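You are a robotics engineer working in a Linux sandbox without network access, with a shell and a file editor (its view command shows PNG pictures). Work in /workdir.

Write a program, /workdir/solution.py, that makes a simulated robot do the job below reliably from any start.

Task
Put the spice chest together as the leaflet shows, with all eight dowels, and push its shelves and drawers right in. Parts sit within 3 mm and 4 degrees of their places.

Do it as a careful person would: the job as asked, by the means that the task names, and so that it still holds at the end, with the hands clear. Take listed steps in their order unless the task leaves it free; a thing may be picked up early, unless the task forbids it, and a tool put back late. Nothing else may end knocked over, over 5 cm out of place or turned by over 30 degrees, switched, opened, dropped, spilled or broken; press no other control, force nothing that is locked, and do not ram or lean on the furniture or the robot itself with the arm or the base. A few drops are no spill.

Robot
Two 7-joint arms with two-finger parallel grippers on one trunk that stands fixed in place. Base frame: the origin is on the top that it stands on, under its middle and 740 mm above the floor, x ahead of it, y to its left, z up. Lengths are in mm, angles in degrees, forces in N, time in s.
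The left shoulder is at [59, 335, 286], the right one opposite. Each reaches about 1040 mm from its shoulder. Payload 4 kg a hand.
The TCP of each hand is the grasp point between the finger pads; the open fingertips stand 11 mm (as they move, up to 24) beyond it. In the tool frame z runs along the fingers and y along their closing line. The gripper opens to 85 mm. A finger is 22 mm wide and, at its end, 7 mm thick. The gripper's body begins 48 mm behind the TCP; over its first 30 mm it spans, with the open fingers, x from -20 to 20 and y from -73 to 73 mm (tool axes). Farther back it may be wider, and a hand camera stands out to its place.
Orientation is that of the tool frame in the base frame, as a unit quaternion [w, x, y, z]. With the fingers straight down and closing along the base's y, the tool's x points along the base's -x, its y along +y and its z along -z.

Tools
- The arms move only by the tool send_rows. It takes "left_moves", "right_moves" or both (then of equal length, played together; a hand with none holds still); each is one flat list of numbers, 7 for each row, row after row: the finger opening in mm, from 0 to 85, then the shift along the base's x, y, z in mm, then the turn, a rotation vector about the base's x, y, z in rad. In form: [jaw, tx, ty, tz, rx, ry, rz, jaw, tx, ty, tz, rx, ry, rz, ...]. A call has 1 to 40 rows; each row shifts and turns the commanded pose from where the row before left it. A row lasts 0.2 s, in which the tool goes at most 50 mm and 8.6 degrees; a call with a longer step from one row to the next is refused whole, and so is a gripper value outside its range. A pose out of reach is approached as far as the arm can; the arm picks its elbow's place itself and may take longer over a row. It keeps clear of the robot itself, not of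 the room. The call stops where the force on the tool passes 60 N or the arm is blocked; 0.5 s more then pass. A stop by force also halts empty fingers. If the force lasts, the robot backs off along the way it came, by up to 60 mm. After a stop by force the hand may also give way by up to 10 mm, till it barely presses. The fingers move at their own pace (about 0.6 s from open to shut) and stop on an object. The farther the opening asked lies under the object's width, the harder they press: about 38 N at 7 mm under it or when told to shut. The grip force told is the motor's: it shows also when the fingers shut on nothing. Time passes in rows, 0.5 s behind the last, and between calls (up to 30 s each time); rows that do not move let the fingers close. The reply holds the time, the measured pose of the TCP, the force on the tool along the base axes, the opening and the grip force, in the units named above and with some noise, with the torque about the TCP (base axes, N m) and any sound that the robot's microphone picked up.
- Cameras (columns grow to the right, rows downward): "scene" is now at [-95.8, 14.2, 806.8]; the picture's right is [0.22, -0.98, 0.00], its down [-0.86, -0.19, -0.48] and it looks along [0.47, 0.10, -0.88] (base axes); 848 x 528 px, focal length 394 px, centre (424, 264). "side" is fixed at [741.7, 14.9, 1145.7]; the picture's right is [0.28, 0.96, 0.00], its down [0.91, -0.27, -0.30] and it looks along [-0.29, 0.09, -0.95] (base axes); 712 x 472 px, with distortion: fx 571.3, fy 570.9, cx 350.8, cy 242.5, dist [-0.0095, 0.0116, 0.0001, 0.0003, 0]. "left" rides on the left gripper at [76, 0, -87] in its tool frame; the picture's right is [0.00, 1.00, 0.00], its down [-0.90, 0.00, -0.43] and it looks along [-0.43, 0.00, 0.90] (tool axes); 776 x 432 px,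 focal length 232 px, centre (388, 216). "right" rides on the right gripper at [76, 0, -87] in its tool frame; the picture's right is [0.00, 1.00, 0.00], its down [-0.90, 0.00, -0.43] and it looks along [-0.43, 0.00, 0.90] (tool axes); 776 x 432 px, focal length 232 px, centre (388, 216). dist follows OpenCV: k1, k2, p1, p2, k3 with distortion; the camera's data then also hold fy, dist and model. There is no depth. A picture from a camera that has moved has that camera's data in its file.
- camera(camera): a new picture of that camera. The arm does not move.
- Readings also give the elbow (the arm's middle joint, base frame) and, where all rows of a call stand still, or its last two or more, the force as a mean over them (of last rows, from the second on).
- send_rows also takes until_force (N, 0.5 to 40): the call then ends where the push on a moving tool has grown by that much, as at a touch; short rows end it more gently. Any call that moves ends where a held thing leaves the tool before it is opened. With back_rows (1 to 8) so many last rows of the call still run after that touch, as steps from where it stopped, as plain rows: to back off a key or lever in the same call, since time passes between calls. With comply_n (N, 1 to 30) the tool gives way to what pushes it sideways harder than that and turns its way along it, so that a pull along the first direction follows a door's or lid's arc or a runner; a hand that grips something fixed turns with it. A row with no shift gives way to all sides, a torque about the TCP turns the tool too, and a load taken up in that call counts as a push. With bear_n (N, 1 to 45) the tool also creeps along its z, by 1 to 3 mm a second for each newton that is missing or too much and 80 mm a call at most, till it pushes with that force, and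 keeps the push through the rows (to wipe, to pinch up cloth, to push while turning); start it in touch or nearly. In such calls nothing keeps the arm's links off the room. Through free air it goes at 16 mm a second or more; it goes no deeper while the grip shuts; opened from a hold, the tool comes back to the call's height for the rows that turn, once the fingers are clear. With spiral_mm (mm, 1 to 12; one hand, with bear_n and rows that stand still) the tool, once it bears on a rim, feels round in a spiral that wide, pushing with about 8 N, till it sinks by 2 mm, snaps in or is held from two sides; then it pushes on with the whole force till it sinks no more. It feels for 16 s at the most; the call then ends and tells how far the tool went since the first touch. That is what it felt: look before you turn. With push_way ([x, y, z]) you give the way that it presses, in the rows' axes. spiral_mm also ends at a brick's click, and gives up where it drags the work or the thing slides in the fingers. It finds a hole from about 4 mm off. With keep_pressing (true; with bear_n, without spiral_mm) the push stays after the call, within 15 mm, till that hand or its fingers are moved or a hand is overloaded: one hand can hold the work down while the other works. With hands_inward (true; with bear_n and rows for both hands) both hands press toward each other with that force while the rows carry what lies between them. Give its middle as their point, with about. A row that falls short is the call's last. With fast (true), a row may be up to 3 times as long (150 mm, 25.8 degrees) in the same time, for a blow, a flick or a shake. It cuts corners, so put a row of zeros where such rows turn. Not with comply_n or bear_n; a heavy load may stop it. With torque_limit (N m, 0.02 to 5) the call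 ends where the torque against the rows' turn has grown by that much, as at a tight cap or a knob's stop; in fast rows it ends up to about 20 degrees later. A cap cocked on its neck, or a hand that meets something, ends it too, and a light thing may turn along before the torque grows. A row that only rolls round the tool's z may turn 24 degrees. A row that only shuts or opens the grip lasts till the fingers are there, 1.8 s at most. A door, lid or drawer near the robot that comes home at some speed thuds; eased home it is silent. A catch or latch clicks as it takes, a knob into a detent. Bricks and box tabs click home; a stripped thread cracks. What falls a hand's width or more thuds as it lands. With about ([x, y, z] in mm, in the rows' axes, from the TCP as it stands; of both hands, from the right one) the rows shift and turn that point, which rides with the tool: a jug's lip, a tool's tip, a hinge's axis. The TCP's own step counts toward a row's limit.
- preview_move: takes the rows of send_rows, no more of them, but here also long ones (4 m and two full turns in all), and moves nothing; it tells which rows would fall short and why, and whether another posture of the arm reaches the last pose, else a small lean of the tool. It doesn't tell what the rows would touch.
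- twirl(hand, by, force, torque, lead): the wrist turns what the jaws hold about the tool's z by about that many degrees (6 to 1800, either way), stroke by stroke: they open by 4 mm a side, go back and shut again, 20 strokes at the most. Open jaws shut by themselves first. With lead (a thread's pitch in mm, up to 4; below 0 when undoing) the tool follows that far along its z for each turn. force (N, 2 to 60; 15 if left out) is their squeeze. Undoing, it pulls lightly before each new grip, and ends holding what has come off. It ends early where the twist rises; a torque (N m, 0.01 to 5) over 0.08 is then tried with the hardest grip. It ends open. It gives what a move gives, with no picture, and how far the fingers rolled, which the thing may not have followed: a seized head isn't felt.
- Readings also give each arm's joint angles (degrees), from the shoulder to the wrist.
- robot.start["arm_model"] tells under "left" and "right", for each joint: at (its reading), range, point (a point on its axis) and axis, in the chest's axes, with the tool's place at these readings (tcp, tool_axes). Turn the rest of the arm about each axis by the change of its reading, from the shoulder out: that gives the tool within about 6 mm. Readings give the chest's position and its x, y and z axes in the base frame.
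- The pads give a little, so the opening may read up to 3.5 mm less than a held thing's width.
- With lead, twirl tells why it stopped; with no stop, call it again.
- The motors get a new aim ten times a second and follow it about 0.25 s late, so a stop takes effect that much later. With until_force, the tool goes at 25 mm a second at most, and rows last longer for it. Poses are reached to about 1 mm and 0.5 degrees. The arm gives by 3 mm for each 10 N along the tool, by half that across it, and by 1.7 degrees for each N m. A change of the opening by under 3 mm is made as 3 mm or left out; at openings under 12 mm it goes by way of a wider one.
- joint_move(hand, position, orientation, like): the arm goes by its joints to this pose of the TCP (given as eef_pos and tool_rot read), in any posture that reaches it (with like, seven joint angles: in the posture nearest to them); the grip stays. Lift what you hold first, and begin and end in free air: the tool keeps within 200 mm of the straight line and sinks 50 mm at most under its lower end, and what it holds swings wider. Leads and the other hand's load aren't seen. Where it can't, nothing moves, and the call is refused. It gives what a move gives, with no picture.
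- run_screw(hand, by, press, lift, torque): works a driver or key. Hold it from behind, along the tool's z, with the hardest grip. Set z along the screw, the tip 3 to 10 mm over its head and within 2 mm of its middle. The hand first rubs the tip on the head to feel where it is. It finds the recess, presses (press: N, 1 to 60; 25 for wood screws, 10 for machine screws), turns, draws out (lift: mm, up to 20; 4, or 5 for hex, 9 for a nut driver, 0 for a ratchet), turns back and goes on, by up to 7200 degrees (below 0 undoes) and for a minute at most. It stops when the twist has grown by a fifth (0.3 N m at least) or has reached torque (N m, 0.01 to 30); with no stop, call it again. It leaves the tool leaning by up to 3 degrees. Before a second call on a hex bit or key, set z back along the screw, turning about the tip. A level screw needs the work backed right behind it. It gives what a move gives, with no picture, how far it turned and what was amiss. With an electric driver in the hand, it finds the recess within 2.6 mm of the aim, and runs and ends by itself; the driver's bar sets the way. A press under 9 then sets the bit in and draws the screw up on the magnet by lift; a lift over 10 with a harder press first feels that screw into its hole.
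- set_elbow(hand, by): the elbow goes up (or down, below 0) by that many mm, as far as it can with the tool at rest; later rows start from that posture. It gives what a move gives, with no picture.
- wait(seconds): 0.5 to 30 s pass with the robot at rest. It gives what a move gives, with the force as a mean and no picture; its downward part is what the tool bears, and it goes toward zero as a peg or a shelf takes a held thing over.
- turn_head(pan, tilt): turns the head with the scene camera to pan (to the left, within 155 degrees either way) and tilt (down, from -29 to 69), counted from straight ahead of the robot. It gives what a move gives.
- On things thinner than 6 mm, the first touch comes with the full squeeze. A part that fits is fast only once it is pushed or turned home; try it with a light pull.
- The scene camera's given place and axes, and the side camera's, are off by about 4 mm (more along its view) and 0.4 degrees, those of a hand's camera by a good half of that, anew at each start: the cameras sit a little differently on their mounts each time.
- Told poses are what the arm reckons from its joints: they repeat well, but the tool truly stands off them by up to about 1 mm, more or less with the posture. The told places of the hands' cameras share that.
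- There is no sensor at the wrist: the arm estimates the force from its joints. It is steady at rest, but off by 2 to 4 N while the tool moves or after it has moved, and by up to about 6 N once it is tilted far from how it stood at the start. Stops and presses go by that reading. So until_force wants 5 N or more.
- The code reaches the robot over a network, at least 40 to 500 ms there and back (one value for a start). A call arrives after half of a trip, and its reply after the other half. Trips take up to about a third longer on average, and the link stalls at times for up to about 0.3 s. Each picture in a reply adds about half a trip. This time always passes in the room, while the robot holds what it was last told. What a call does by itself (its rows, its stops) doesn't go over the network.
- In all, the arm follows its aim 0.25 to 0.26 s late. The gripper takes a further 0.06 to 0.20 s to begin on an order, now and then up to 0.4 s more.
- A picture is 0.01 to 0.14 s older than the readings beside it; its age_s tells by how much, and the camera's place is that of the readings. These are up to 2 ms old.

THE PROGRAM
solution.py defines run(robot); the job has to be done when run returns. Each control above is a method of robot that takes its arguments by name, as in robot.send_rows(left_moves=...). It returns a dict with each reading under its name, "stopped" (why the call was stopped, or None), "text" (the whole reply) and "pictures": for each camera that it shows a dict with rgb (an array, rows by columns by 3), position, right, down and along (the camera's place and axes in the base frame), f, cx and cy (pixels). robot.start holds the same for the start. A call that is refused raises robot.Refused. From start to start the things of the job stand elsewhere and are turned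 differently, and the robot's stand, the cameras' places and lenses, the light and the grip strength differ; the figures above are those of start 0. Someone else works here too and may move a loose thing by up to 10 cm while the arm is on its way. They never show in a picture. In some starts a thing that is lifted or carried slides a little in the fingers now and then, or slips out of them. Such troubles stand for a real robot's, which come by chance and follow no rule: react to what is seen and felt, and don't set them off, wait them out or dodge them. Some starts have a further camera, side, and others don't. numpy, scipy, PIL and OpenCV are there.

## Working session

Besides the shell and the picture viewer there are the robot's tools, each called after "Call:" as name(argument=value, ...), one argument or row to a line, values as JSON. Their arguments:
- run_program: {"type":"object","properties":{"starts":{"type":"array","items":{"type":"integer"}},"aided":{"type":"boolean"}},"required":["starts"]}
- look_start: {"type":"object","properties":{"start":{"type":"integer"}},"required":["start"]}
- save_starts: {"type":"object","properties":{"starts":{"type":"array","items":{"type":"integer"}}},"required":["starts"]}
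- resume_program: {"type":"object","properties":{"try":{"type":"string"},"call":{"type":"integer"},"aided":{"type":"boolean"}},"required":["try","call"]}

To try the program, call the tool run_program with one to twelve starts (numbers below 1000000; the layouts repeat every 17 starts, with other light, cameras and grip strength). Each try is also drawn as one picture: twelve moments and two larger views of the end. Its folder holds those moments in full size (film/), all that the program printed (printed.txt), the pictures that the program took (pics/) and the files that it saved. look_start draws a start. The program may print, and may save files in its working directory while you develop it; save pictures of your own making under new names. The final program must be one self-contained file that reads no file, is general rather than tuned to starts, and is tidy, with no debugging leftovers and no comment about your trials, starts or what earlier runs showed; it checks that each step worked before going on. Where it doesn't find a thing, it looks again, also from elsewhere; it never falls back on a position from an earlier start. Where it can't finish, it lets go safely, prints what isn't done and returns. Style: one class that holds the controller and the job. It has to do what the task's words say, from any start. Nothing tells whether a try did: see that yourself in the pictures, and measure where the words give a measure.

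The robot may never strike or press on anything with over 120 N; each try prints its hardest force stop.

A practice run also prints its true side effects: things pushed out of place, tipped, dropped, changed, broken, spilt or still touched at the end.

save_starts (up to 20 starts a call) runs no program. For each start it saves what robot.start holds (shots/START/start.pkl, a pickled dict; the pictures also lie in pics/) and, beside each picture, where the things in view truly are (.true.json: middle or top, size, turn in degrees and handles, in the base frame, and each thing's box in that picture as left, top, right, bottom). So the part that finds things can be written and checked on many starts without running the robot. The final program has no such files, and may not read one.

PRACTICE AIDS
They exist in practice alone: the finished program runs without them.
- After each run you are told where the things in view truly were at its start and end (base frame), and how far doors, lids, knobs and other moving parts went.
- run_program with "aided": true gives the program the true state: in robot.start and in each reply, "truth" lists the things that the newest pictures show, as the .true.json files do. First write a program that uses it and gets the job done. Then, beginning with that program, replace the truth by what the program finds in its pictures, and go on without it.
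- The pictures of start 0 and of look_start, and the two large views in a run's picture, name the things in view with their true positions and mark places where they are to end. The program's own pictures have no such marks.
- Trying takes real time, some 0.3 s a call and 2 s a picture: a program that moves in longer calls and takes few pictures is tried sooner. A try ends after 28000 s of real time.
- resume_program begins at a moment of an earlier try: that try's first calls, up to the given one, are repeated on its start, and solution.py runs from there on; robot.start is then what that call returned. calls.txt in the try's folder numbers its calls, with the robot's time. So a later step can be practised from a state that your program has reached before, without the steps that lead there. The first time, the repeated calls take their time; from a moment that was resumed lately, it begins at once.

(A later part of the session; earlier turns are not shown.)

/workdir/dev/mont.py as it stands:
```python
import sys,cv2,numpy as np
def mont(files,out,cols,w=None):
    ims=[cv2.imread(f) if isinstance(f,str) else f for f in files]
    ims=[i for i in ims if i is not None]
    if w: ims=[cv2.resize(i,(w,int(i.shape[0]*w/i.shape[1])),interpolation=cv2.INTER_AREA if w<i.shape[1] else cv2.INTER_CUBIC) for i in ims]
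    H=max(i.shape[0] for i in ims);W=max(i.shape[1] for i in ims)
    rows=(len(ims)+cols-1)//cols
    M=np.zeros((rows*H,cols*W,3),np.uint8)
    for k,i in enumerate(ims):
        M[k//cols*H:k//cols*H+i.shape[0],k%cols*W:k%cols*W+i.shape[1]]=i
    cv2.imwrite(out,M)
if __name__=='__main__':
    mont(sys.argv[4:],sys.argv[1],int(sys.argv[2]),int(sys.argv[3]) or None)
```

View /tmp/m1.png

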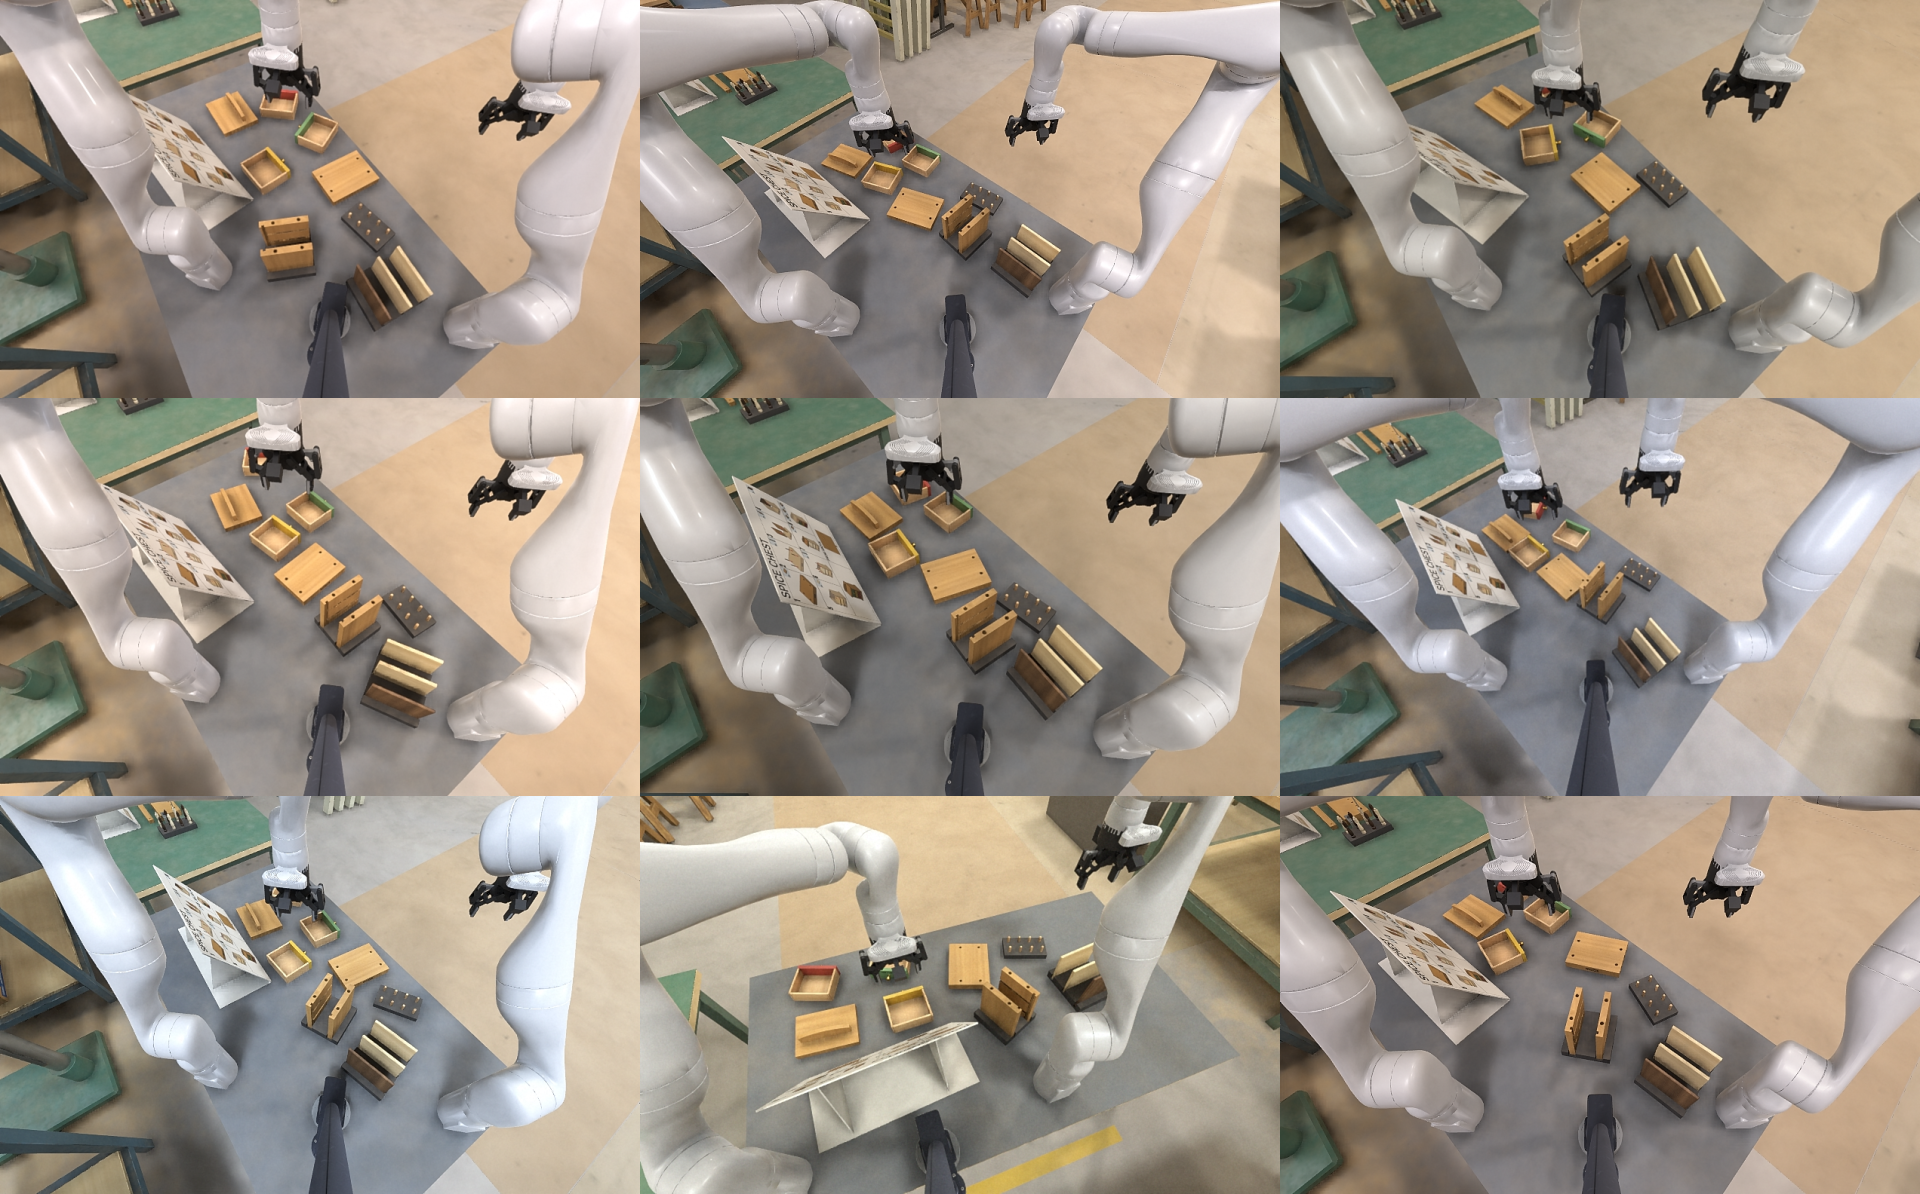

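View /tmp/m2.png

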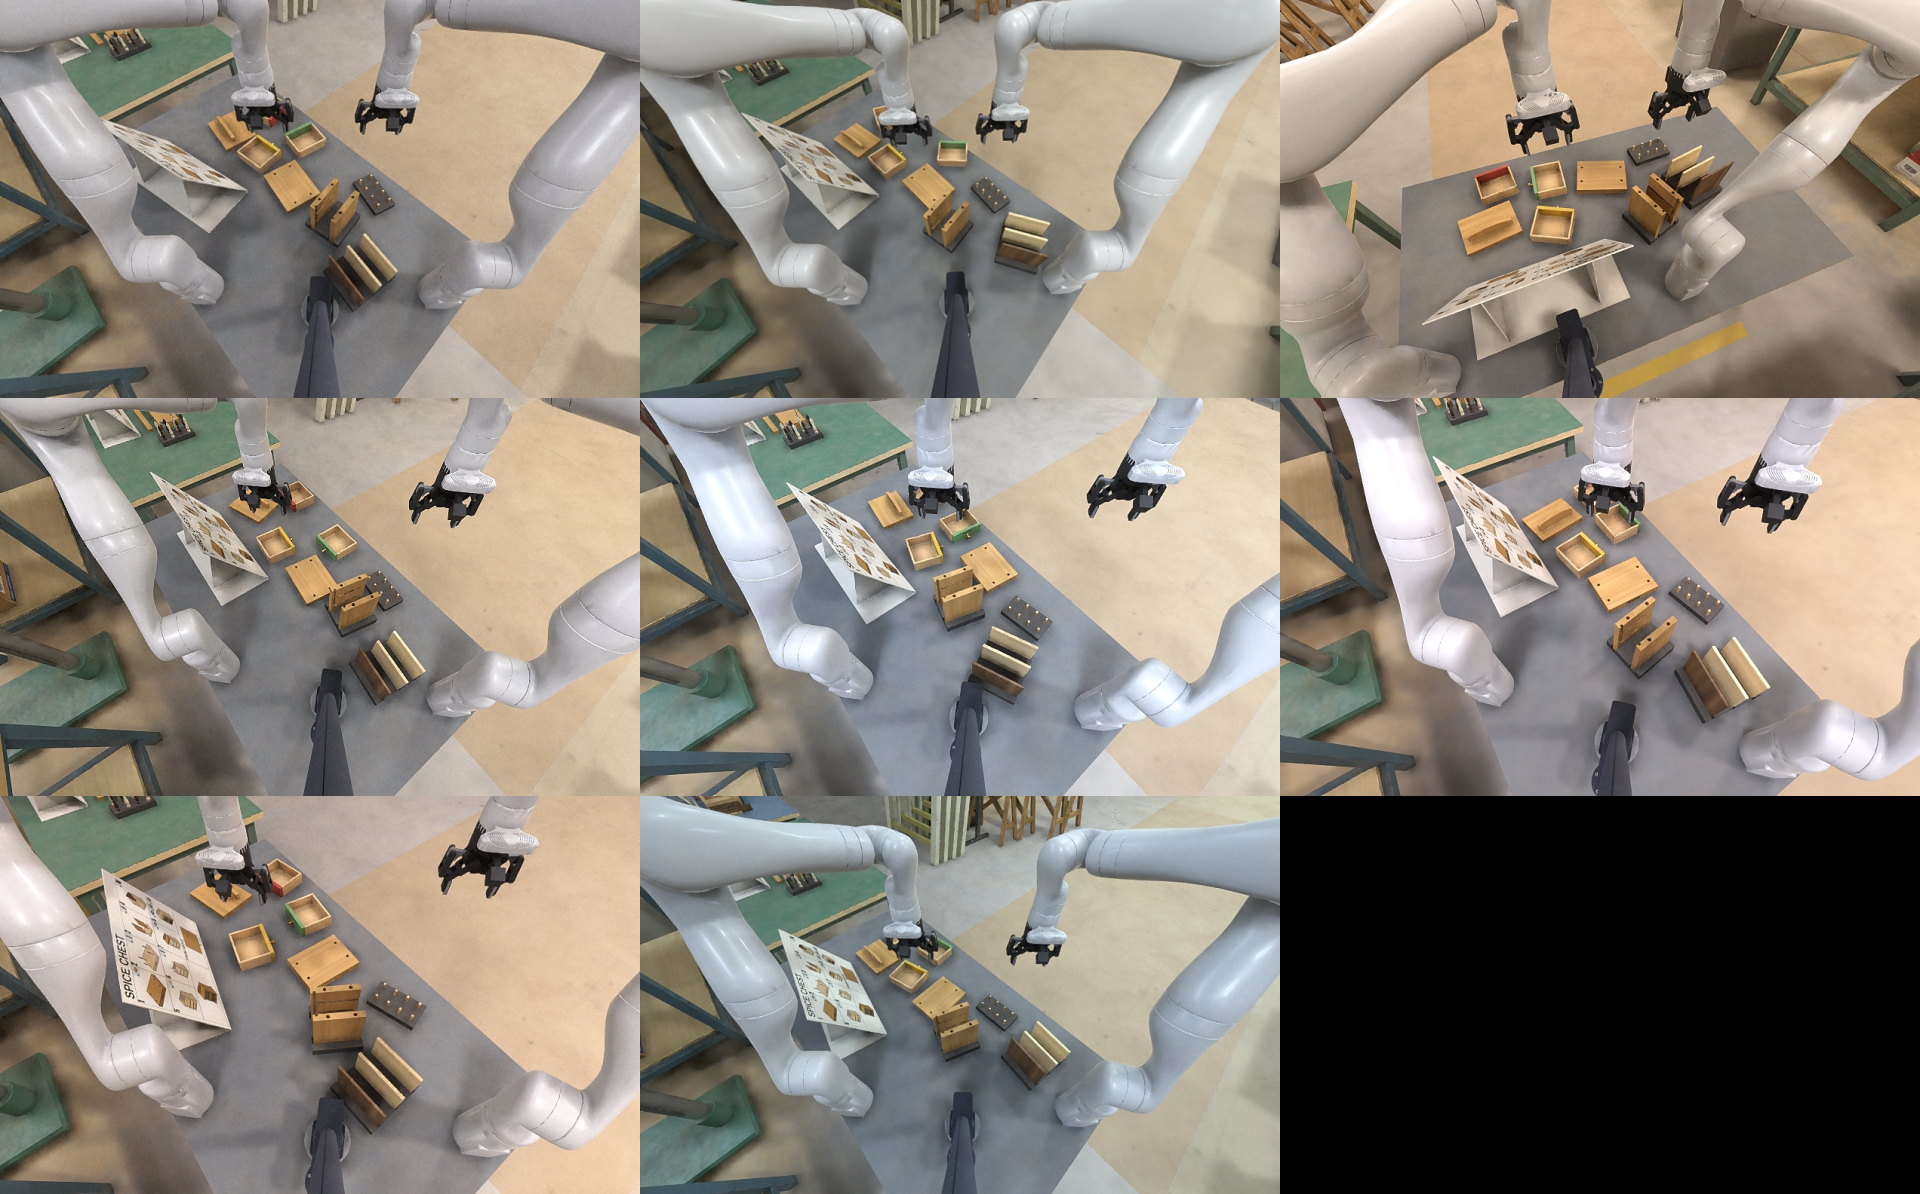

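```bash
cd /workdir; python3 dev/mont.py /tmp/m1.png 3 640 shots/{1,2,3,4,5,6,7,8,9}/pics/000_side.png; python3 dev/mont.py /tmp/m2.png 3 640 shots/{10,11,12,13,14,15,16,0}/pics/000_side.png
```

```text
(no output)
```

View /tmp/m1.png

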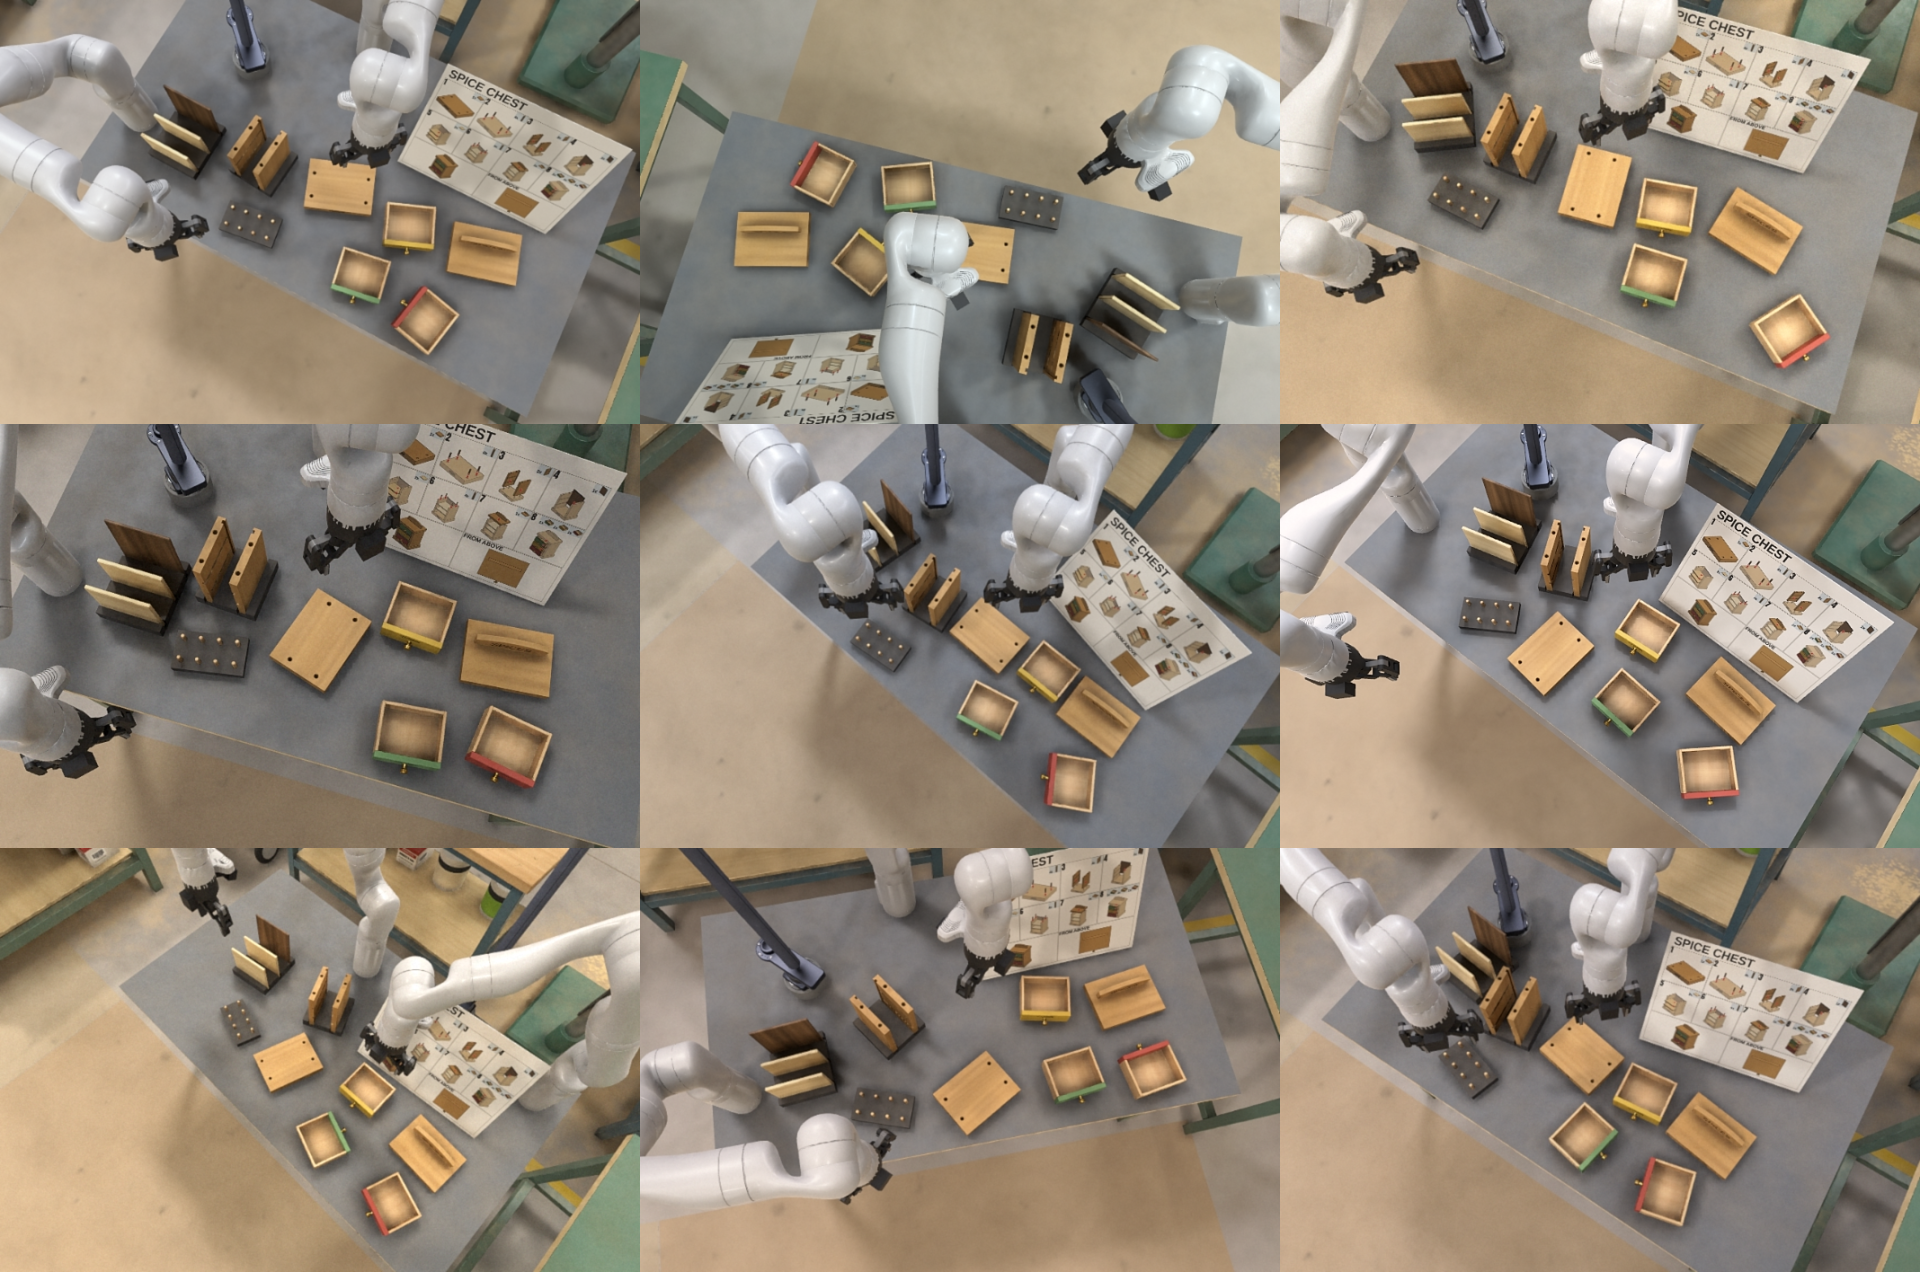

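View /tmp/m2.png

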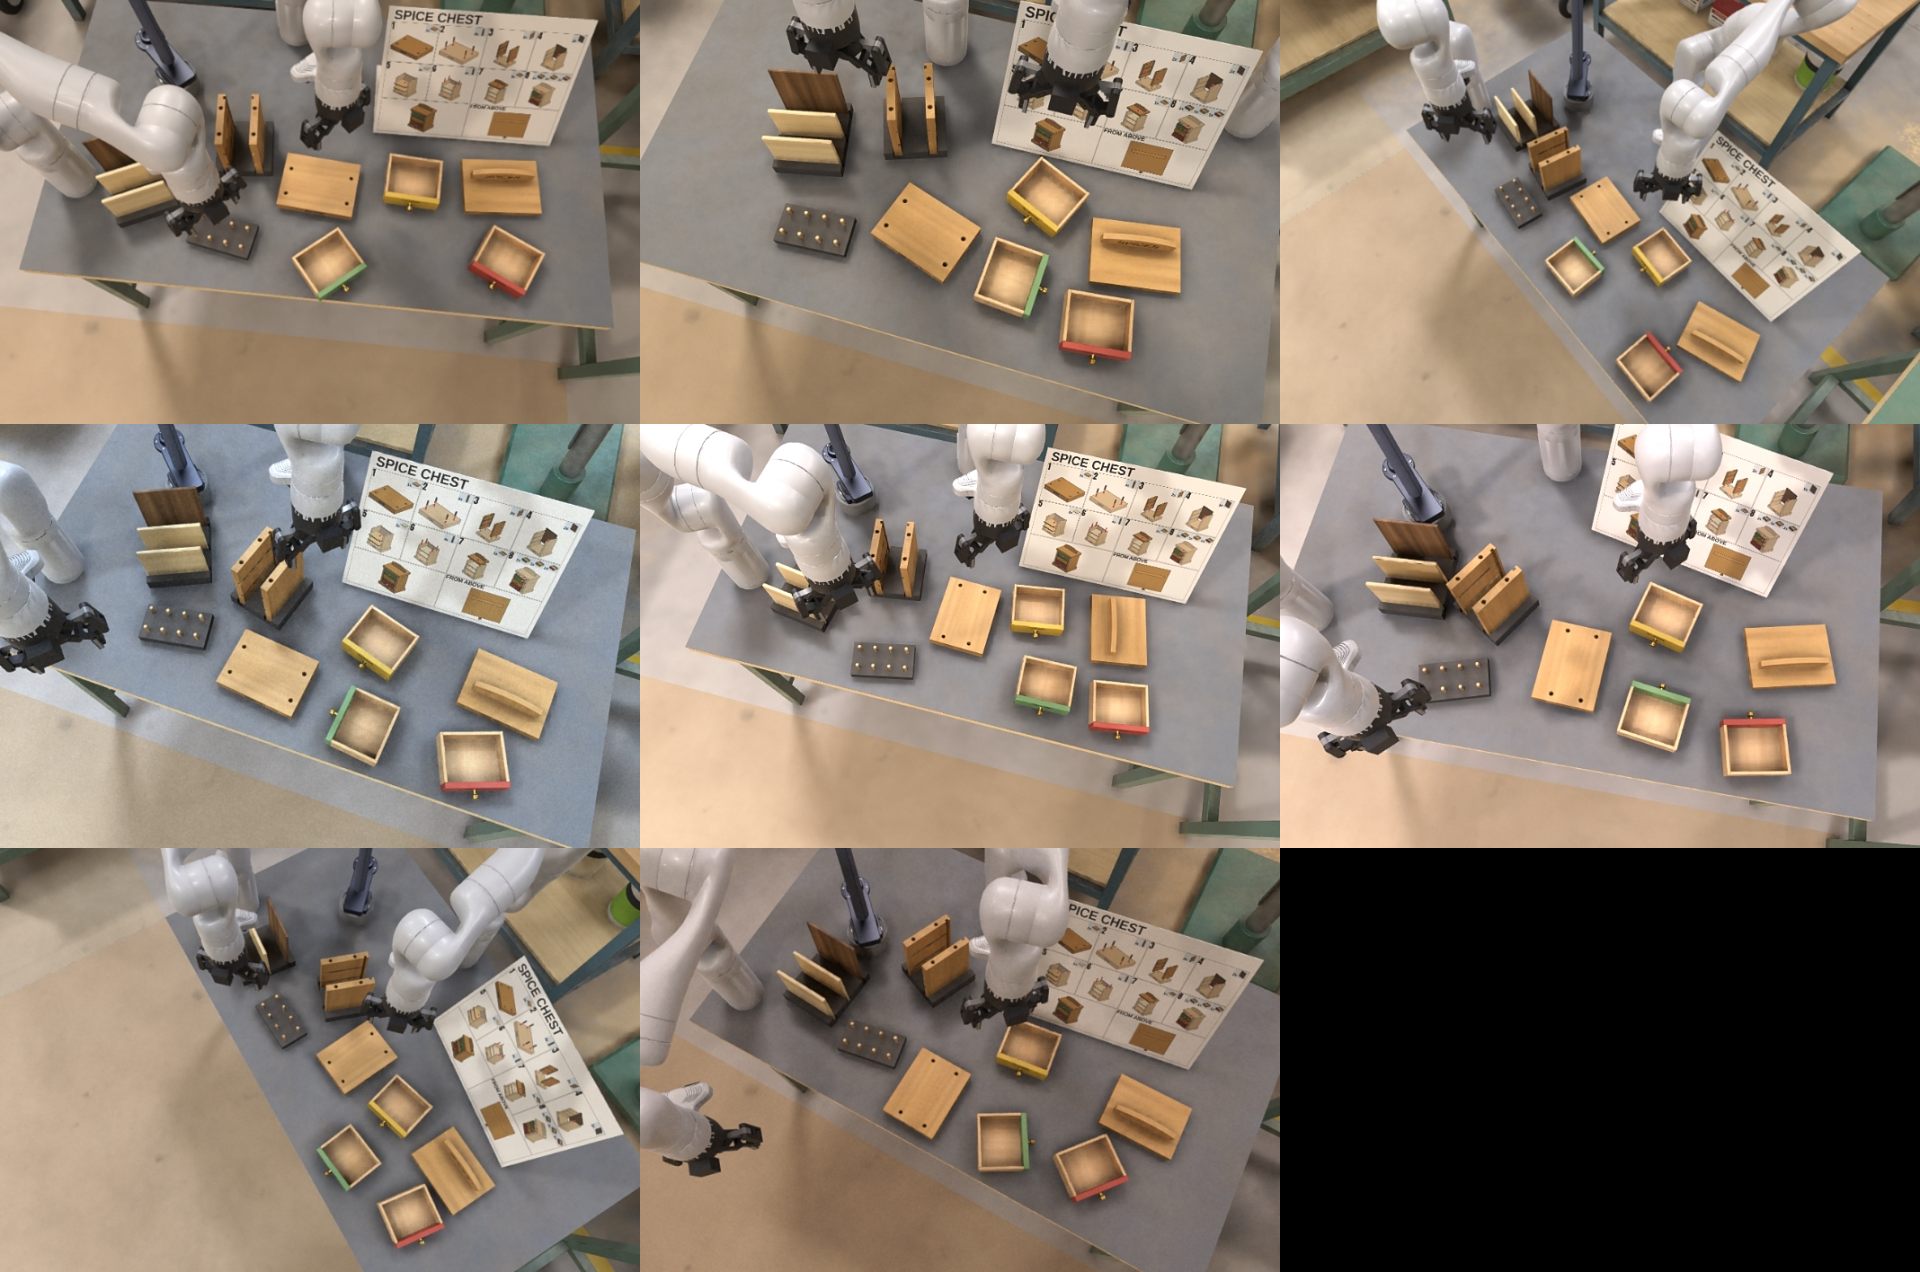

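```bash
cd /workdir; python3 - <<'E'
import cv2
a=cv2.imread('shots/1/pics/000_scene.png');b=cv2.imread('shots/1/pics/000_side.png')
a=cv2.resize(a[150:370,80:350],None,fx=3,fy=3,interpolation=cv2.INTER_CUBIC)
b=cv2.resize(b[55:275,430:712],None,fx=3,fy=3,interpolation=cv2.INTER_CUBIC)
import numpy as np
cv2.imwrite('/tmp/a.png',np.hstack([a,b]))
E
```

```text
(no output)
```

View /tmp/a.png

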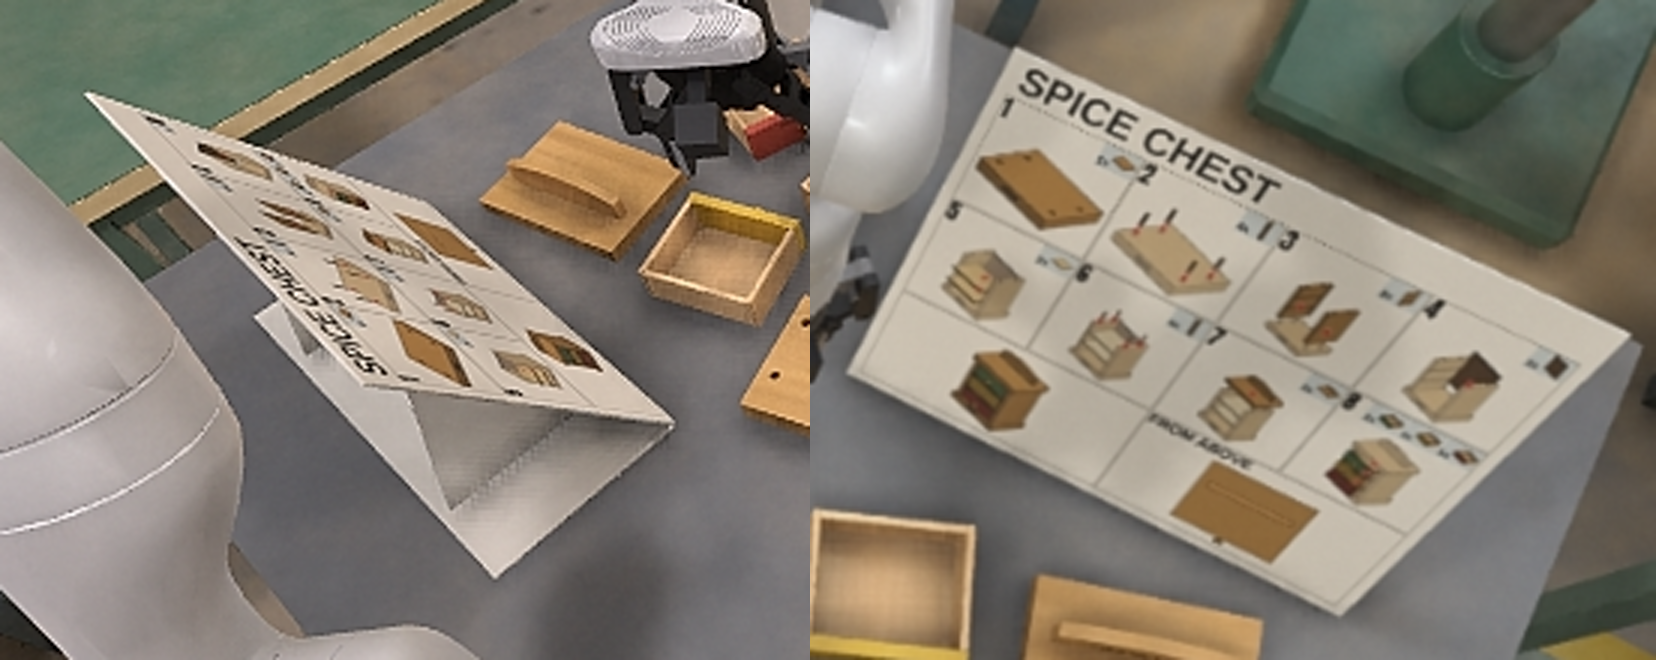

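```bash
cd /workdir; cat > dev/lib.py <<'E'
import numpy as np, json, pickle, cv2, glob, os
from scipy.spatial.transform import Rotation as Rot
def loadpic(png):
    c=json.load(open(png[:-4]+'.json'))
    for k in ('position','right','down','along'): c[k]=np.array(c[k],float)
    c['rgb']=cv2.imread(png)[:,:,::-1].copy()
    return c
def ray(c,u,v):
    d=c['along']+c['right']*(u-c['cx'])/c['f']+c['down']*(v-c['cy'])/c.get('fy',c['f'])
    return d/np.linalg.norm(d)
def onz(c,u,v,z):
    d=ray(c,u,v); return c['position']+d*(z-c['position'][2])/d[2]
def proj(c,P):
    P=np.asarray(P,float)-c['position']
    z=P@c['along']
    return np.stack([c['cx']+c['f']*(P@c['right'])/z,c['cy']+c.get('fy',c['f'])*(P@c['down'])/z],-1)
def tri(obs):
    A=np.zeros((3,3));b=np.zeros(3)
    for c,u,v in obs:
        d=ray(c,u,v);M=np.eye(3)-np.outer(d,d);A+=M;b+=M@c['position']
    return np.linalg.solve(A,b)
def rect(c,o,ex,ey,w,h,res):
    """picture of the plane through o (its middle), ex to the right, ey downward"""
    o,ex,ey=[np.asarray(a,float) for a in (o,ex,ey)]
    xs=(np.arange(int(w/res))+.5)*res-w/2; ys=(np.arange(int(h/res))+.5)*res-h/2
    P=o+xs[None,:,None]*ex+ys[:,None,None]*ey
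    uv=(proj(c,P)-0.5).astype(np.float32)
    return cv2.remap(c['rgb'],uv[...,0],uv[...,1],cv2.INTER_CUBIC)
def save(f,rgb): cv2.imwrite(f,np.ascontiguousarray(rgb[:,:,::-1]))
E
cd dev; python3 - <<'E'
from lib import *
a=loadpic('../shots/1/pics/000_scene.png');b=loadpic('../shots/1/pics/000_side.png')
P=[]
for (u,v),(x,y) in [((362,385),(1018,47)),((87,94),(1630,335)),((675,425),(848,373)),((425,198),(1340,615))]:
    p=tri([(a,80+u/3,150+v/3),(b,430+(x-810)/3,55+y/3)]);print(p.round());P.append(p)
print(np.linalg.norm(P[0]-P[1]),np.linalg.norm(P[0]-P[2]))
E
```

```text
[278. 402. 258.]
[577. 700. 258.]
[385. 294.  -9.]
[684. 589.   3.]
421.29925599671935 307.3254235238156
```

```bash
cd /workdir; cat > dev/base.py <<'E'
import numpy as np, json
from scipy.spatial.transform import Rotation as Rot
CAM_AT=np.array([76.,0,-87]); CAM_AXES=np.array([[0,1,0],[-.9026,0,-.4305],[-.4305,0,.9026]]).T
def unit(v): v=np.asarray(v,float); return v/np.linalg.norm(v)
def down(yaw):
    return Rot.from_euler('z',yaw,degrees=True).as_matrix()@np.diag([-1.,1,-1])
class Ex:
    def __init__(s,robot):
        s.r=robot; s.last=robot.start; s.jaw={h:min(85,robot.start[h+'_opening']) for h in('left','right')}; s.n=0
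    def pose(s,h):
        q=s.last[h+'_tool_rot']; return np.array(s.last[h+'_eef_pos'],float),Rot.from_quat([*q[1:],q[0]]).as_matrix()
    def rows(s,h,p,R,jaw=None,step=45,ang=8):
        p0,R0=s.pose(h)
        if jaw is not None: s.jaw[h]=jaw
        d=np.asarray(p,float)-p0; w=Rot.from_matrix(R@R0.T).as_rotvec()
        n=int(max(1,np.ceil(np.linalg.norm(d)/step),np.ceil(np.degrees(np.linalg.norm(w))/ang)))
        return [float(x) for x in [s.jaw[h],*(d/n),*(w/n)]]*n
    def go(s,h,p,R=None,jaw=None,step=45,ang=8,**k):
        if R is None: R=s.pose(h)[1]
        rows=s.rows(h,p,R,jaw,step,ang)
        for i in range(0,len(rows),280):
            s.last=s.r.send_rows(**{h+'_moves':rows[i:i+280]},**k)
            if s.last['stopped']: break
        print('go',h,np.round(p,1),'->',s.last[h+'_eef_pos'],s.last[h+'_joint angles'],'F',s.last[h+'_wrist_force'],s.last[h+'_ft_torque'],'op',s.last[h+'_opening'],s.last[h+'_finger_force'],s.last['stopped'],'pics',list(s.last.get('pictures',{})))
        return s.last
    def look(s,h,target,dirn,dist,up):
        a=unit(dirn); d=-np.asarray(up,float); d=unit(d-a*(d@a)); r=np.cross(d,a)
        R=np.stack([r,d,a],1)@CAM_AXES.T
        R=Rot.from_matrix(R).as_matrix()
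        return np.asarray(target,float)-a*dist-R@CAM_AT,R
    def snap(s,c,tag=''):
        r=s.r.camera(camera=c); s.n+=1; print('snap',s.n,c,tag); return r
E
cat > /tmp/body.py <<'E'
def run(robot):
    e=Ex(robot)
    TL=np.array([278,402,258.]);TR=np.array([577,700,258.]);BL=np.array([385,294,0.])
    ex=unit(TR-TL);ey=unit(BL-TL);n=np.cross(ey,ex)
    if n[2]<0:n=-n
    print(n)
    r=e.go('left',[560,230,330],down(60)); print(r['text'])
    first=True
    for v,us in ((85,(60,160,260,360)),(165,(360,260,160,60)),(235,(110,310))):
        for u in us:
            t=TL+ex*u+ey*v
            p,R=e.look('left',t+ey*-20,-n+np.array([0,0,-.1]),150,[0,0,-1])
            if first:
                e.go('left',p+n*60+[0,0,30],R); first=False
            e.go('left',p,R)
            r=e.snap('left',(u,v))
    print(r['text'])
    p,R=e.pose('left'); e.go('left',p+n*60+[0,0,100],R)
    # plinth front, drawers, top
    e.go('left',[600,200,300],down(60))
    for t,az in (([413,121,13],156),([684,416,30],151)):
        a=np.radians(az); d=np.array([np.cos(a),np.sin(a),-1.0])
        p,R=e.look('left',t,d,220,[0,0,-1])
        e.go('left',p+[0,0,80],R);e.go('left',p,R); e.snap('left',t); e.go('left',p+[0,0,120],R)
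    print(robot.preview_move(left_moves=[85,0,0,0,0,0,3.0])['text'])
    print(robot.preview_move(left_moves=[85,0,0,0,0,0,3.0]).keys())
    print(robot.preview_move(left_moves=[85,600,0,0,0,0,0,85,-600,0,0,0,0,0]))
E
cat dev/base.py /tmp/body.py > solution.py
```

```text
(no output)
```

Call:
run_program(
  starts=[1],
  aided=true,
)

```text
start 1: the program ran to its end; ended at 35 s after 35 calls; force stops 0; side effects: none; picture: runs/002_start1/film.png
truly, at the start (base frame, mm): chest plinth middle [413.0, 121.0, 13.0], turned 66.0 degrees; chest side middle [265.0, -74.0, 82.0], turned 40.0 degrees; chest side middle [320.0, -27.0, 82.0], turned -140.0 degrees; chest back middle [131.0, -182.0, 82.0], turned 44.0 degrees; chest shelf middle [214.0, -268.0, 62.0], turned 44.0 degrees; chest shelf middle [174.0, -226.0, 62.0], turned 44.0 degrees; fluted dowel middle [423.0, -183.0, 26.0], turned 53.0 degrees; fluted dowel middle [445.0, -154.0, 26.0], turned 53.0 degrees; fluted dowel middle [467.0, -125.0, 26.0], turned 53.0 degrees; fluted dowel middle [488.0, -96.0, 26.0], turned 53.0 degrees; fluted dowel middle [388.0, -156.0, 26.0], turned 53.0 degrees; fluted dowel middle [410.0, -127.0, 26.0], turned 53.0 degrees; fluted dowel middle [431.0, -99.0, 26.0], turned 53.0 degrees; fluted dowel middle [453.0, -70.0, 26.0], turned 53.0 degrees; chest top middle [684.0, 416.0, 27.0], turned 61.0 degrees; spice drawer middle [786.0, 210.0, 21.0], turned -57.0 degrees
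truly, at the end (base frame, mm): chest plinth middle [413.0, 121.0, 13.0], turned 66.0 degrees; chest side middle [265.0, -74.0, 82.0], turned 40.0 degrees; chest side middle [320.0, -27.0, 82.0], turned -140.0 degrees; chest back middle [131.0, -182.0, 82.0], turned 44.0 degrees; chest shelf middle [214.0, -268.0, 62.0], turned 44.0 degrees; chest shelf middle [174.0, -226.0, 62.0], turned 44.0 degrees; fluted dowel middle [423.0, -183.0, 26.0], turned 53.0 degrees; fluted dowel middle [445.0, -154.0, 26.0], turned 53.0 degrees; fluted dowel middle [467.0, -125.0, 26.0], turned 53.0 degrees; fluted dowel middle [488.0, -96.0, 26.0], turned 53.0 degrees; fluted dowel middle [388.0, -156.0, 26.0], turned 53.0 degrees; fluted dowel middle [410.0, -127.0, 26.0], turned 53.0 degrees; fluted dowel middle [431.0, -99.0, 26.0], turned 53.0 degrees; fluted dowel middle [453.0, -70.0, 26.0], turned 53.0 degrees; chest top middle [684.0, 416.0, 27.0], turned 61.0 degrees; spice drawer middle [786.0, 210.0, 21.0], turned -57.0 degrees
houlder); short by 598.0 mm and 0.0 degrees; another posture of the arm reaches the last pose)', 'left hand would fall short': 'row 1, 2 (row 1: joint 6 at its end (1 is at the shoulder); short by 598.0 mm and 0.0 degrees; another posture of the arm reaches the last pose)', 'truth': [{'name': 'chest plinth', 'centre': [413.0, 121.0, 13.0], 'size': [172.0, 130.0, 26.0], 'yaw': 66.0, 'tilt': 0, 'foot_top_z': [0.0, 26.0]}, {'name': 'chest side', 'centre': [265.0, -74.0, 82.0], 'size': [16.0, 120.0, 148.0], 'yaw': 40.0, 'tilt': 0, 'foot_top_z': [8.0, 156.0]}, {'name': 'chest side', 'centre': [320.0, -27.0, 82.0], 'size': [16.0, 120.0, 148.0], 'yaw': -140.0, 'tilt': 180, 'foot_top_z': [8.0, 156.0]}, {'name': 'chest back', 'centre': [131.0, -182.0, 82.0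], 'size': [133.0, 6.0, 147.0], 'yaw': 44.0, 'tilt': 3, 'foot_top_z': [8.0, 155.0]}, {'name': 'chest shelf', 'centre': [214.0, -268.0, 62.0], 'size': [133.0, 108.0, 8.0], 'yaw': 44.0, 'tilt': 90, 'foot_top_z': [8.0, 116.0]}, {'name': 'chest shelf', 'centre': [174.0, -226.0, 62.0], 'size': [133.0, 108.0, 8.0], 'yaw': 44.0, 'tilt': 90, 'foot_top_z': [8.0, 116.0]}, {'name': 'fluted dowel', 'centre': [423.0, -183.0, 26.0], 'size': [8.0, 8.0, 35.0], 'yaw': 53.0, 'tilt': 0, 'foot_top_z': [8.0, 43.0]}, {'name': 'fluted dowel', 'centre': [445.0, -154.0, 26.0], 'size': [8.0, 8.0, 35.0], 'yaw': 53.0, 'tilt': 0, 'foot_top_z': [8.0, 43.0]}, {'name': 'fluted dowel', 'centre': [467.0, -125.0, 26.0], 'size': [8.0, 8.0, 35.0], 'yaw': 53.0, 'tilt': 0, 'foot_top_z': [8.0, 43.0]}, {'name': 'fluted dowel', 'centre': [488.0, -96.0, 26.0], 'size': [8.0, 8.0, 35.0], 'yaw': 53.0, 'tilt': 0, 'foot_top_z': [8.0, 43.0]}, {'name': 'fluted dowel', 'centre': [388.0, -156.0, 26.0], 'size': [8.0, 8.0, 35.0], 'yaw': 53.0, 'tilt': 0, 'foot_top_z': [8.0, 43.0]}, {'name': 'fluted dowel', 'centre': [410.0, -127.0, 26.0], 'size': [8.0, 8.0, 35.0], 'yaw': 53.0, 'tilt': 0, 'foot_top_z': [8.0, 43.0]}, {'name': 'fluted dowel', 'centre': [431.0, -99.0, 26.0], 'size': [8.0, 8.0, 35.0], 'yaw': 53.0, 'tilt': 0, 'foot_top_z': [8.0, 43.0]}, {'name': 'fluted dowel', 'centre': [453.0, -70.0, 26.0], 'size': [8.0, 8.0, 35.0], 'yaw': 53.0, 'tilt': 0, 'foot_top_z': [8.0, 43.0]}, {'name': 'chest top', 'centre': [684.0, 416.0, 27.0], 'size': [172.0, 130.0, 54.0], 'yaw': 61.0, 'tilt': 0, 'foot_top_z': [0.0, 54.0]}, {'name': 'spice drawer', 'centre': [786.0, 210.0, 21.0], 'size': [122.0, 125.0, 43.0], 'yaw': -57.0, 'tilt': 0, 'foot_top_z': [0.0, 43.0]}], 'pictures': {}}
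```

```bash
cd /workdir; ls runs runs/002_start1 runs/002_start1/pics; cut -c1-330 runs/002_start1/printed.txt | head -90; head -5 runs/002_start1/calls.txt | cut -c1-300
```

```text
runs:
002_start1

runs/002_start1:
calls.txt
film
film.png
pics
printed.txt
solution.py

runs/002_start1/pics:
000_left.json
000_left.png
000_right.json
000_right.png
000_scene.json
000_scene.png
000_side.json
000_side.png
005_left.json
005_left.png
007_left.json
007_left.png
009_left.json
009_left.png
011_left.json
011_left.png
014_left.json
014_left.png
016_left.json
016_left.png
018_left.json
018_left.png
020_left.json
020_left.png
023_left.json
023_left.png
025_left.json
025_left.png
031_left.json
031_left.png
036_left.json
036_left.png
[ 0.6081847  -0.61022559  0.50767491]
go left [560 230 330] -> [559.8, 229.7, 329.7] [-0.5, 29.7, -21.4, 64.7, 10.2, 87.7, 101.2] F [-0.1, -0.4, 0.1] [-0.03, -0.05, -0.04] op 85.1 0.1 None pics []
clock: 2.2
left_eef_pos: [559.8, 229.7, 329.7]
left_tool_rot: [-0.003, -0.5, 0.866, 0.001]
left_wrist_force: [-0.1, -0.4, 0.1]
left_ft_torque: [-0.03, -0.05, -0.04]
left_opening: 85.1
left_finger_force: 0.1
left_joint angles: [-0.5, 29.7, -21.4, 64.7, 10.2, 87.7, 101.2]
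left_elbow: [265.9, 338.1, 652.1]
right_eef_pos: [478.3, -258.7, 254.4]
right_tool_rot: [0.001, 0.0, 1.0, 0.0]
right_wrist_force: [0.0, 0.0, 0.1]
right_ft_torque: [0.01, 0.01, 0.0]
right_opening: 85.1
right_finger_force: 0.0
right_joint angles: [-34.7, 38.6, -76.0, 92.6, 38.1, 79.2, 134.1]
right_elbow: [265.9, -485.2, 619.0]
left joints allow a turn about the tool's z of: [100.0, -300.0]
chest position: [-0.0, -0.0, 285.9]
chest axes: [[1.0, 0.0, 0.0], [0.0, 1.0, 0.0], [0.0, 0.0, 1.0]]
head pan, tilt: [-4.9, 56.7]
go left [389.9 374.6 310.2] -> [389.8, 375.1, 310.7] [6.9, 20.0, -1.8, 88.8, 18.0, 95.4, 34.3] F [0.5, -1.2, 0.2] [0.23, -0.01, -0.15] op 85.1 0.0 None pics []
go left [353.4 411.2 249.8] -> [353.3, 411.4, 249.6] [2.9, 18.6, -0.6, 103.0, 19.2, 81.7, 34.5] F [0.5, -0.9, -0.2] [0.25, 0.07, 0.0] op 85.1 0.0 None pics []
snap 1 left (60, 85)
go left [424.2 481.8 249.8] -> [423.9, 482.2, 249.8] [-4.3, 27.2, 2.2, 89.3, 21.5, 83.4, 45.4] F [-0.4, -0.9, -0.7] [0.22, -0.07, -0.16] op 85.1 0.0 None pics []
snap 2 left (160, 85)
go left [495.1 552.4 249.8] -> [495.1, 552.4, 250.0] [-9.9, 37.3, 3.8, 71.4, 22.7, 87.7, 54.2] F [1.3, -1.8, -0.7] [0.37, 0.21, -0.25] op 85.1 0.0 None pics []
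snap 3 left (260, 85)
go left [565.9 623.  249.8] -> [565.4, 622.7, 249.4] [-15.3, 51.1, 4.9, 44.5, 22.5, 97.7, 64.0] F [0.0, -1.6, -0.8] [0.3, -0.02, -0.23] op 85.1 0.1 None pics []
snap 4 left (360, 85)
go left [594.5 594.1 180.9] -> [596.1, 594.0, 181.0] [-12.1, 57.3, 4.6, 44.3, 21.7, 93.7, 58.7] F [-0.6, 0.3, 0.8] [-0.09, -0.13, -0.13] op 85.1 0.0 None pics []
snap 5 left (360, 165)
go left [523.7 523.5 180.9] -> [523.0, 523.2, 181.2] [-6.9, 44.0, 3.5, 71.8, 21.4, 82.4, 48.8] F [0.8, -0.1, -1.2] [0.13, 0.12, -0.05] op 85.1 0.1 None pics []
snap 6 left (260, 165)
go left [452.8 452.9 180.9] -> [452.5, 453.0, 181.4] [-0.7, 35.0, 2.2, 89.7, 20.4, 76.9, 39.1] F [0.9, 0.2, 0.1] [-0.07, 0.03, 0.01] op 85.1 0.0 None pics []
snap 7 left (160, 165)
go left [382.  382.3 180.9] -> [382.1, 382.5, 180.7] [6.9, 27.7, -0.3, 103.6, 18.5, 73.3, 28.9] F [0.3, -0.3, -2.2] [0.18, 0.1, -0.05] op 85.1 0.1 None pics []
snap 8 left (60, 165)
go left [442.4 392.4 120.6] -> [443.3, 392.1, 120.1] [5.5, 39.7, 0.5, 94.7, 19.2, 70.1, 29.7] F [-0.2, -1.2, -1.1] [0.21, -0.01, -0.1] op 85.1 0.1 None pics []
snap 9 left (110, 235)
go left [584.1 533.6 120.6] -> [583.6, 532.8, 121.2] [-7.6, 56.6, 2.9, 57.2, 21.1, 84.8, 49.0] F [1.0, -0.3, -1.6] [0.16, 0.07, -0.01] op 85.1 0.0 None pics []
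snap 10 left (310, 235)
taken
go left [620.1 496.2 251.7] -> [620.8, 497.0, 250.1] [-4.4, 57.9, 3.5, 30.1, 20.9, 109.8, 55.7] F [-0.1, -1.3, -0.9] [0.25, -0.04, -0.13] op 85.1 0.0 None pics []
go left [600 200 300] -> [599.2, 198.9, 300.6] [2.8, 37.0, -22.9, 58.1, 13.5, 87.3, 98.1] F [0.4, -0.8, 1.1] [0.03, 0.13, -0.16] op 85.1 0.1 None pics []
go left [463.1  98.7 191.9] -> [462.8, 100.1, 191.1] [28.1, 41.3, -1.0, 71.1, -0.8, 87.3, -5.0] F [1.3, -0.2, -0.1] [0.0, 0.13, -0.11] op 85.1 0.1 None pics []
go left [463.1  98.7 111.9] -> [463.0, 97.8, 112.0] [28.1, 46.5, -1.2, 76.7, -0.8, 76.3, -4.8] F [0.1, 0.5, -0.1] [-0.1, 0.03, -0.11] op 85.1 0.0 None pics []
snap 11 left [413, 121, 13]
go left [463.1  98.7 231.9] -> [463.3, 99.2, 233.0] [27.8, 38.9, -1.5, 67.3, -0.9, 92.9, -5.1] F [0.8, 0.0, -0.1] [0.09, 0.15, -0.04] op 85.1 0.0 None pics []
go left [732.  389.4 208.9] -> [663.2, 317.0, 213.2] [5.8, 66.6, 9.5, 13.7, -0.3, 117.4, 27.3] F [-0.2, -0.5, 0.4] [0.08, 0.0, -0.16] op 85.1 0.2 None pics []
go left [732.  389.4 128.9] -> [672.5, 328.5, 198.3] [4.9, 68.8, 9.8, 11.3, 0.0, 116.9, 28.0] F [-0.4, -0.8, 1.5] [0.13, -0.18, -0.18] op 85.1 0.0 None pics []
snap 12 left [684, 416, 30]
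go left [732.  389.4 248.9] -> [673.8, 331.3, 200.0] [4.5, 69.8, 9.9, 8.7, 0.0, 118.5, 28.3] F [0.6, -0.3, -0.7] [0.11, 0.05, -0.15] op 85.1 0.1 None pics []
left hand would fall short: row 1 (row 1: joint 6 at its end (1 is at the shoulder); short by 2.0 mm and 166.0 degrees; another posture of the arm reaches the last pose)
dict_keys(['stopped', 'text', 'left hand would fall short', 'truth', 'pictures'])
{'stopped': None, 'text': 'left hand would fall short: row 1, 2 (row 1: joint 6 at its end (1 is at the shoulder); short by 598.0 mm and 0.0 degrees; another posture of the arm reaches the last pose)', 'left hand would fall short': 'row 1, 2 (row 1: joint 6 at its end (1 is at the shoulder); short by 598.0 mm and 0.0 degrees; an
1 2.2 s send_rows
2 4.9 s send_rows
3 6.1 s send_rows
4 6.2 s camera
5 7.5 s send_rows
```

```bash
cd /workdir/dev; python3 - <<'E'
from lib import *
from mont import mont
TL=np.array([278,402,258.]);TR=np.array([577,700,258.]);BL=np.array([385,294,0.])
u=lambda v:v/np.linalg.norm(v)
ex=u(TR-TL);ey=u(BL-TL)
fs=sorted(glob.glob('../runs/002_start1/pics/0*_left.png'))[1:]
L=[(uu,v) for v,us in ((85,(60,160,260,360)),(165,(360,260,160,60)),(235,(110,310))) for uu in us]
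ims=[]
for f,(uu,v) in zip(fs,L):
    c=loadpic(f)
    ims.append(rect(c,TL+ex*uu+ey*(v-8),ex,ey,130,100,0.2)[:,:,::-1])
mont([ims[i] for i in (0,1,2,3,7,6)],'/tmp/a.png',3)
mont([ims[i] for i in (5,4,8,9)],'/tmp/b.png',2)
E
```

```text
(no output)
```

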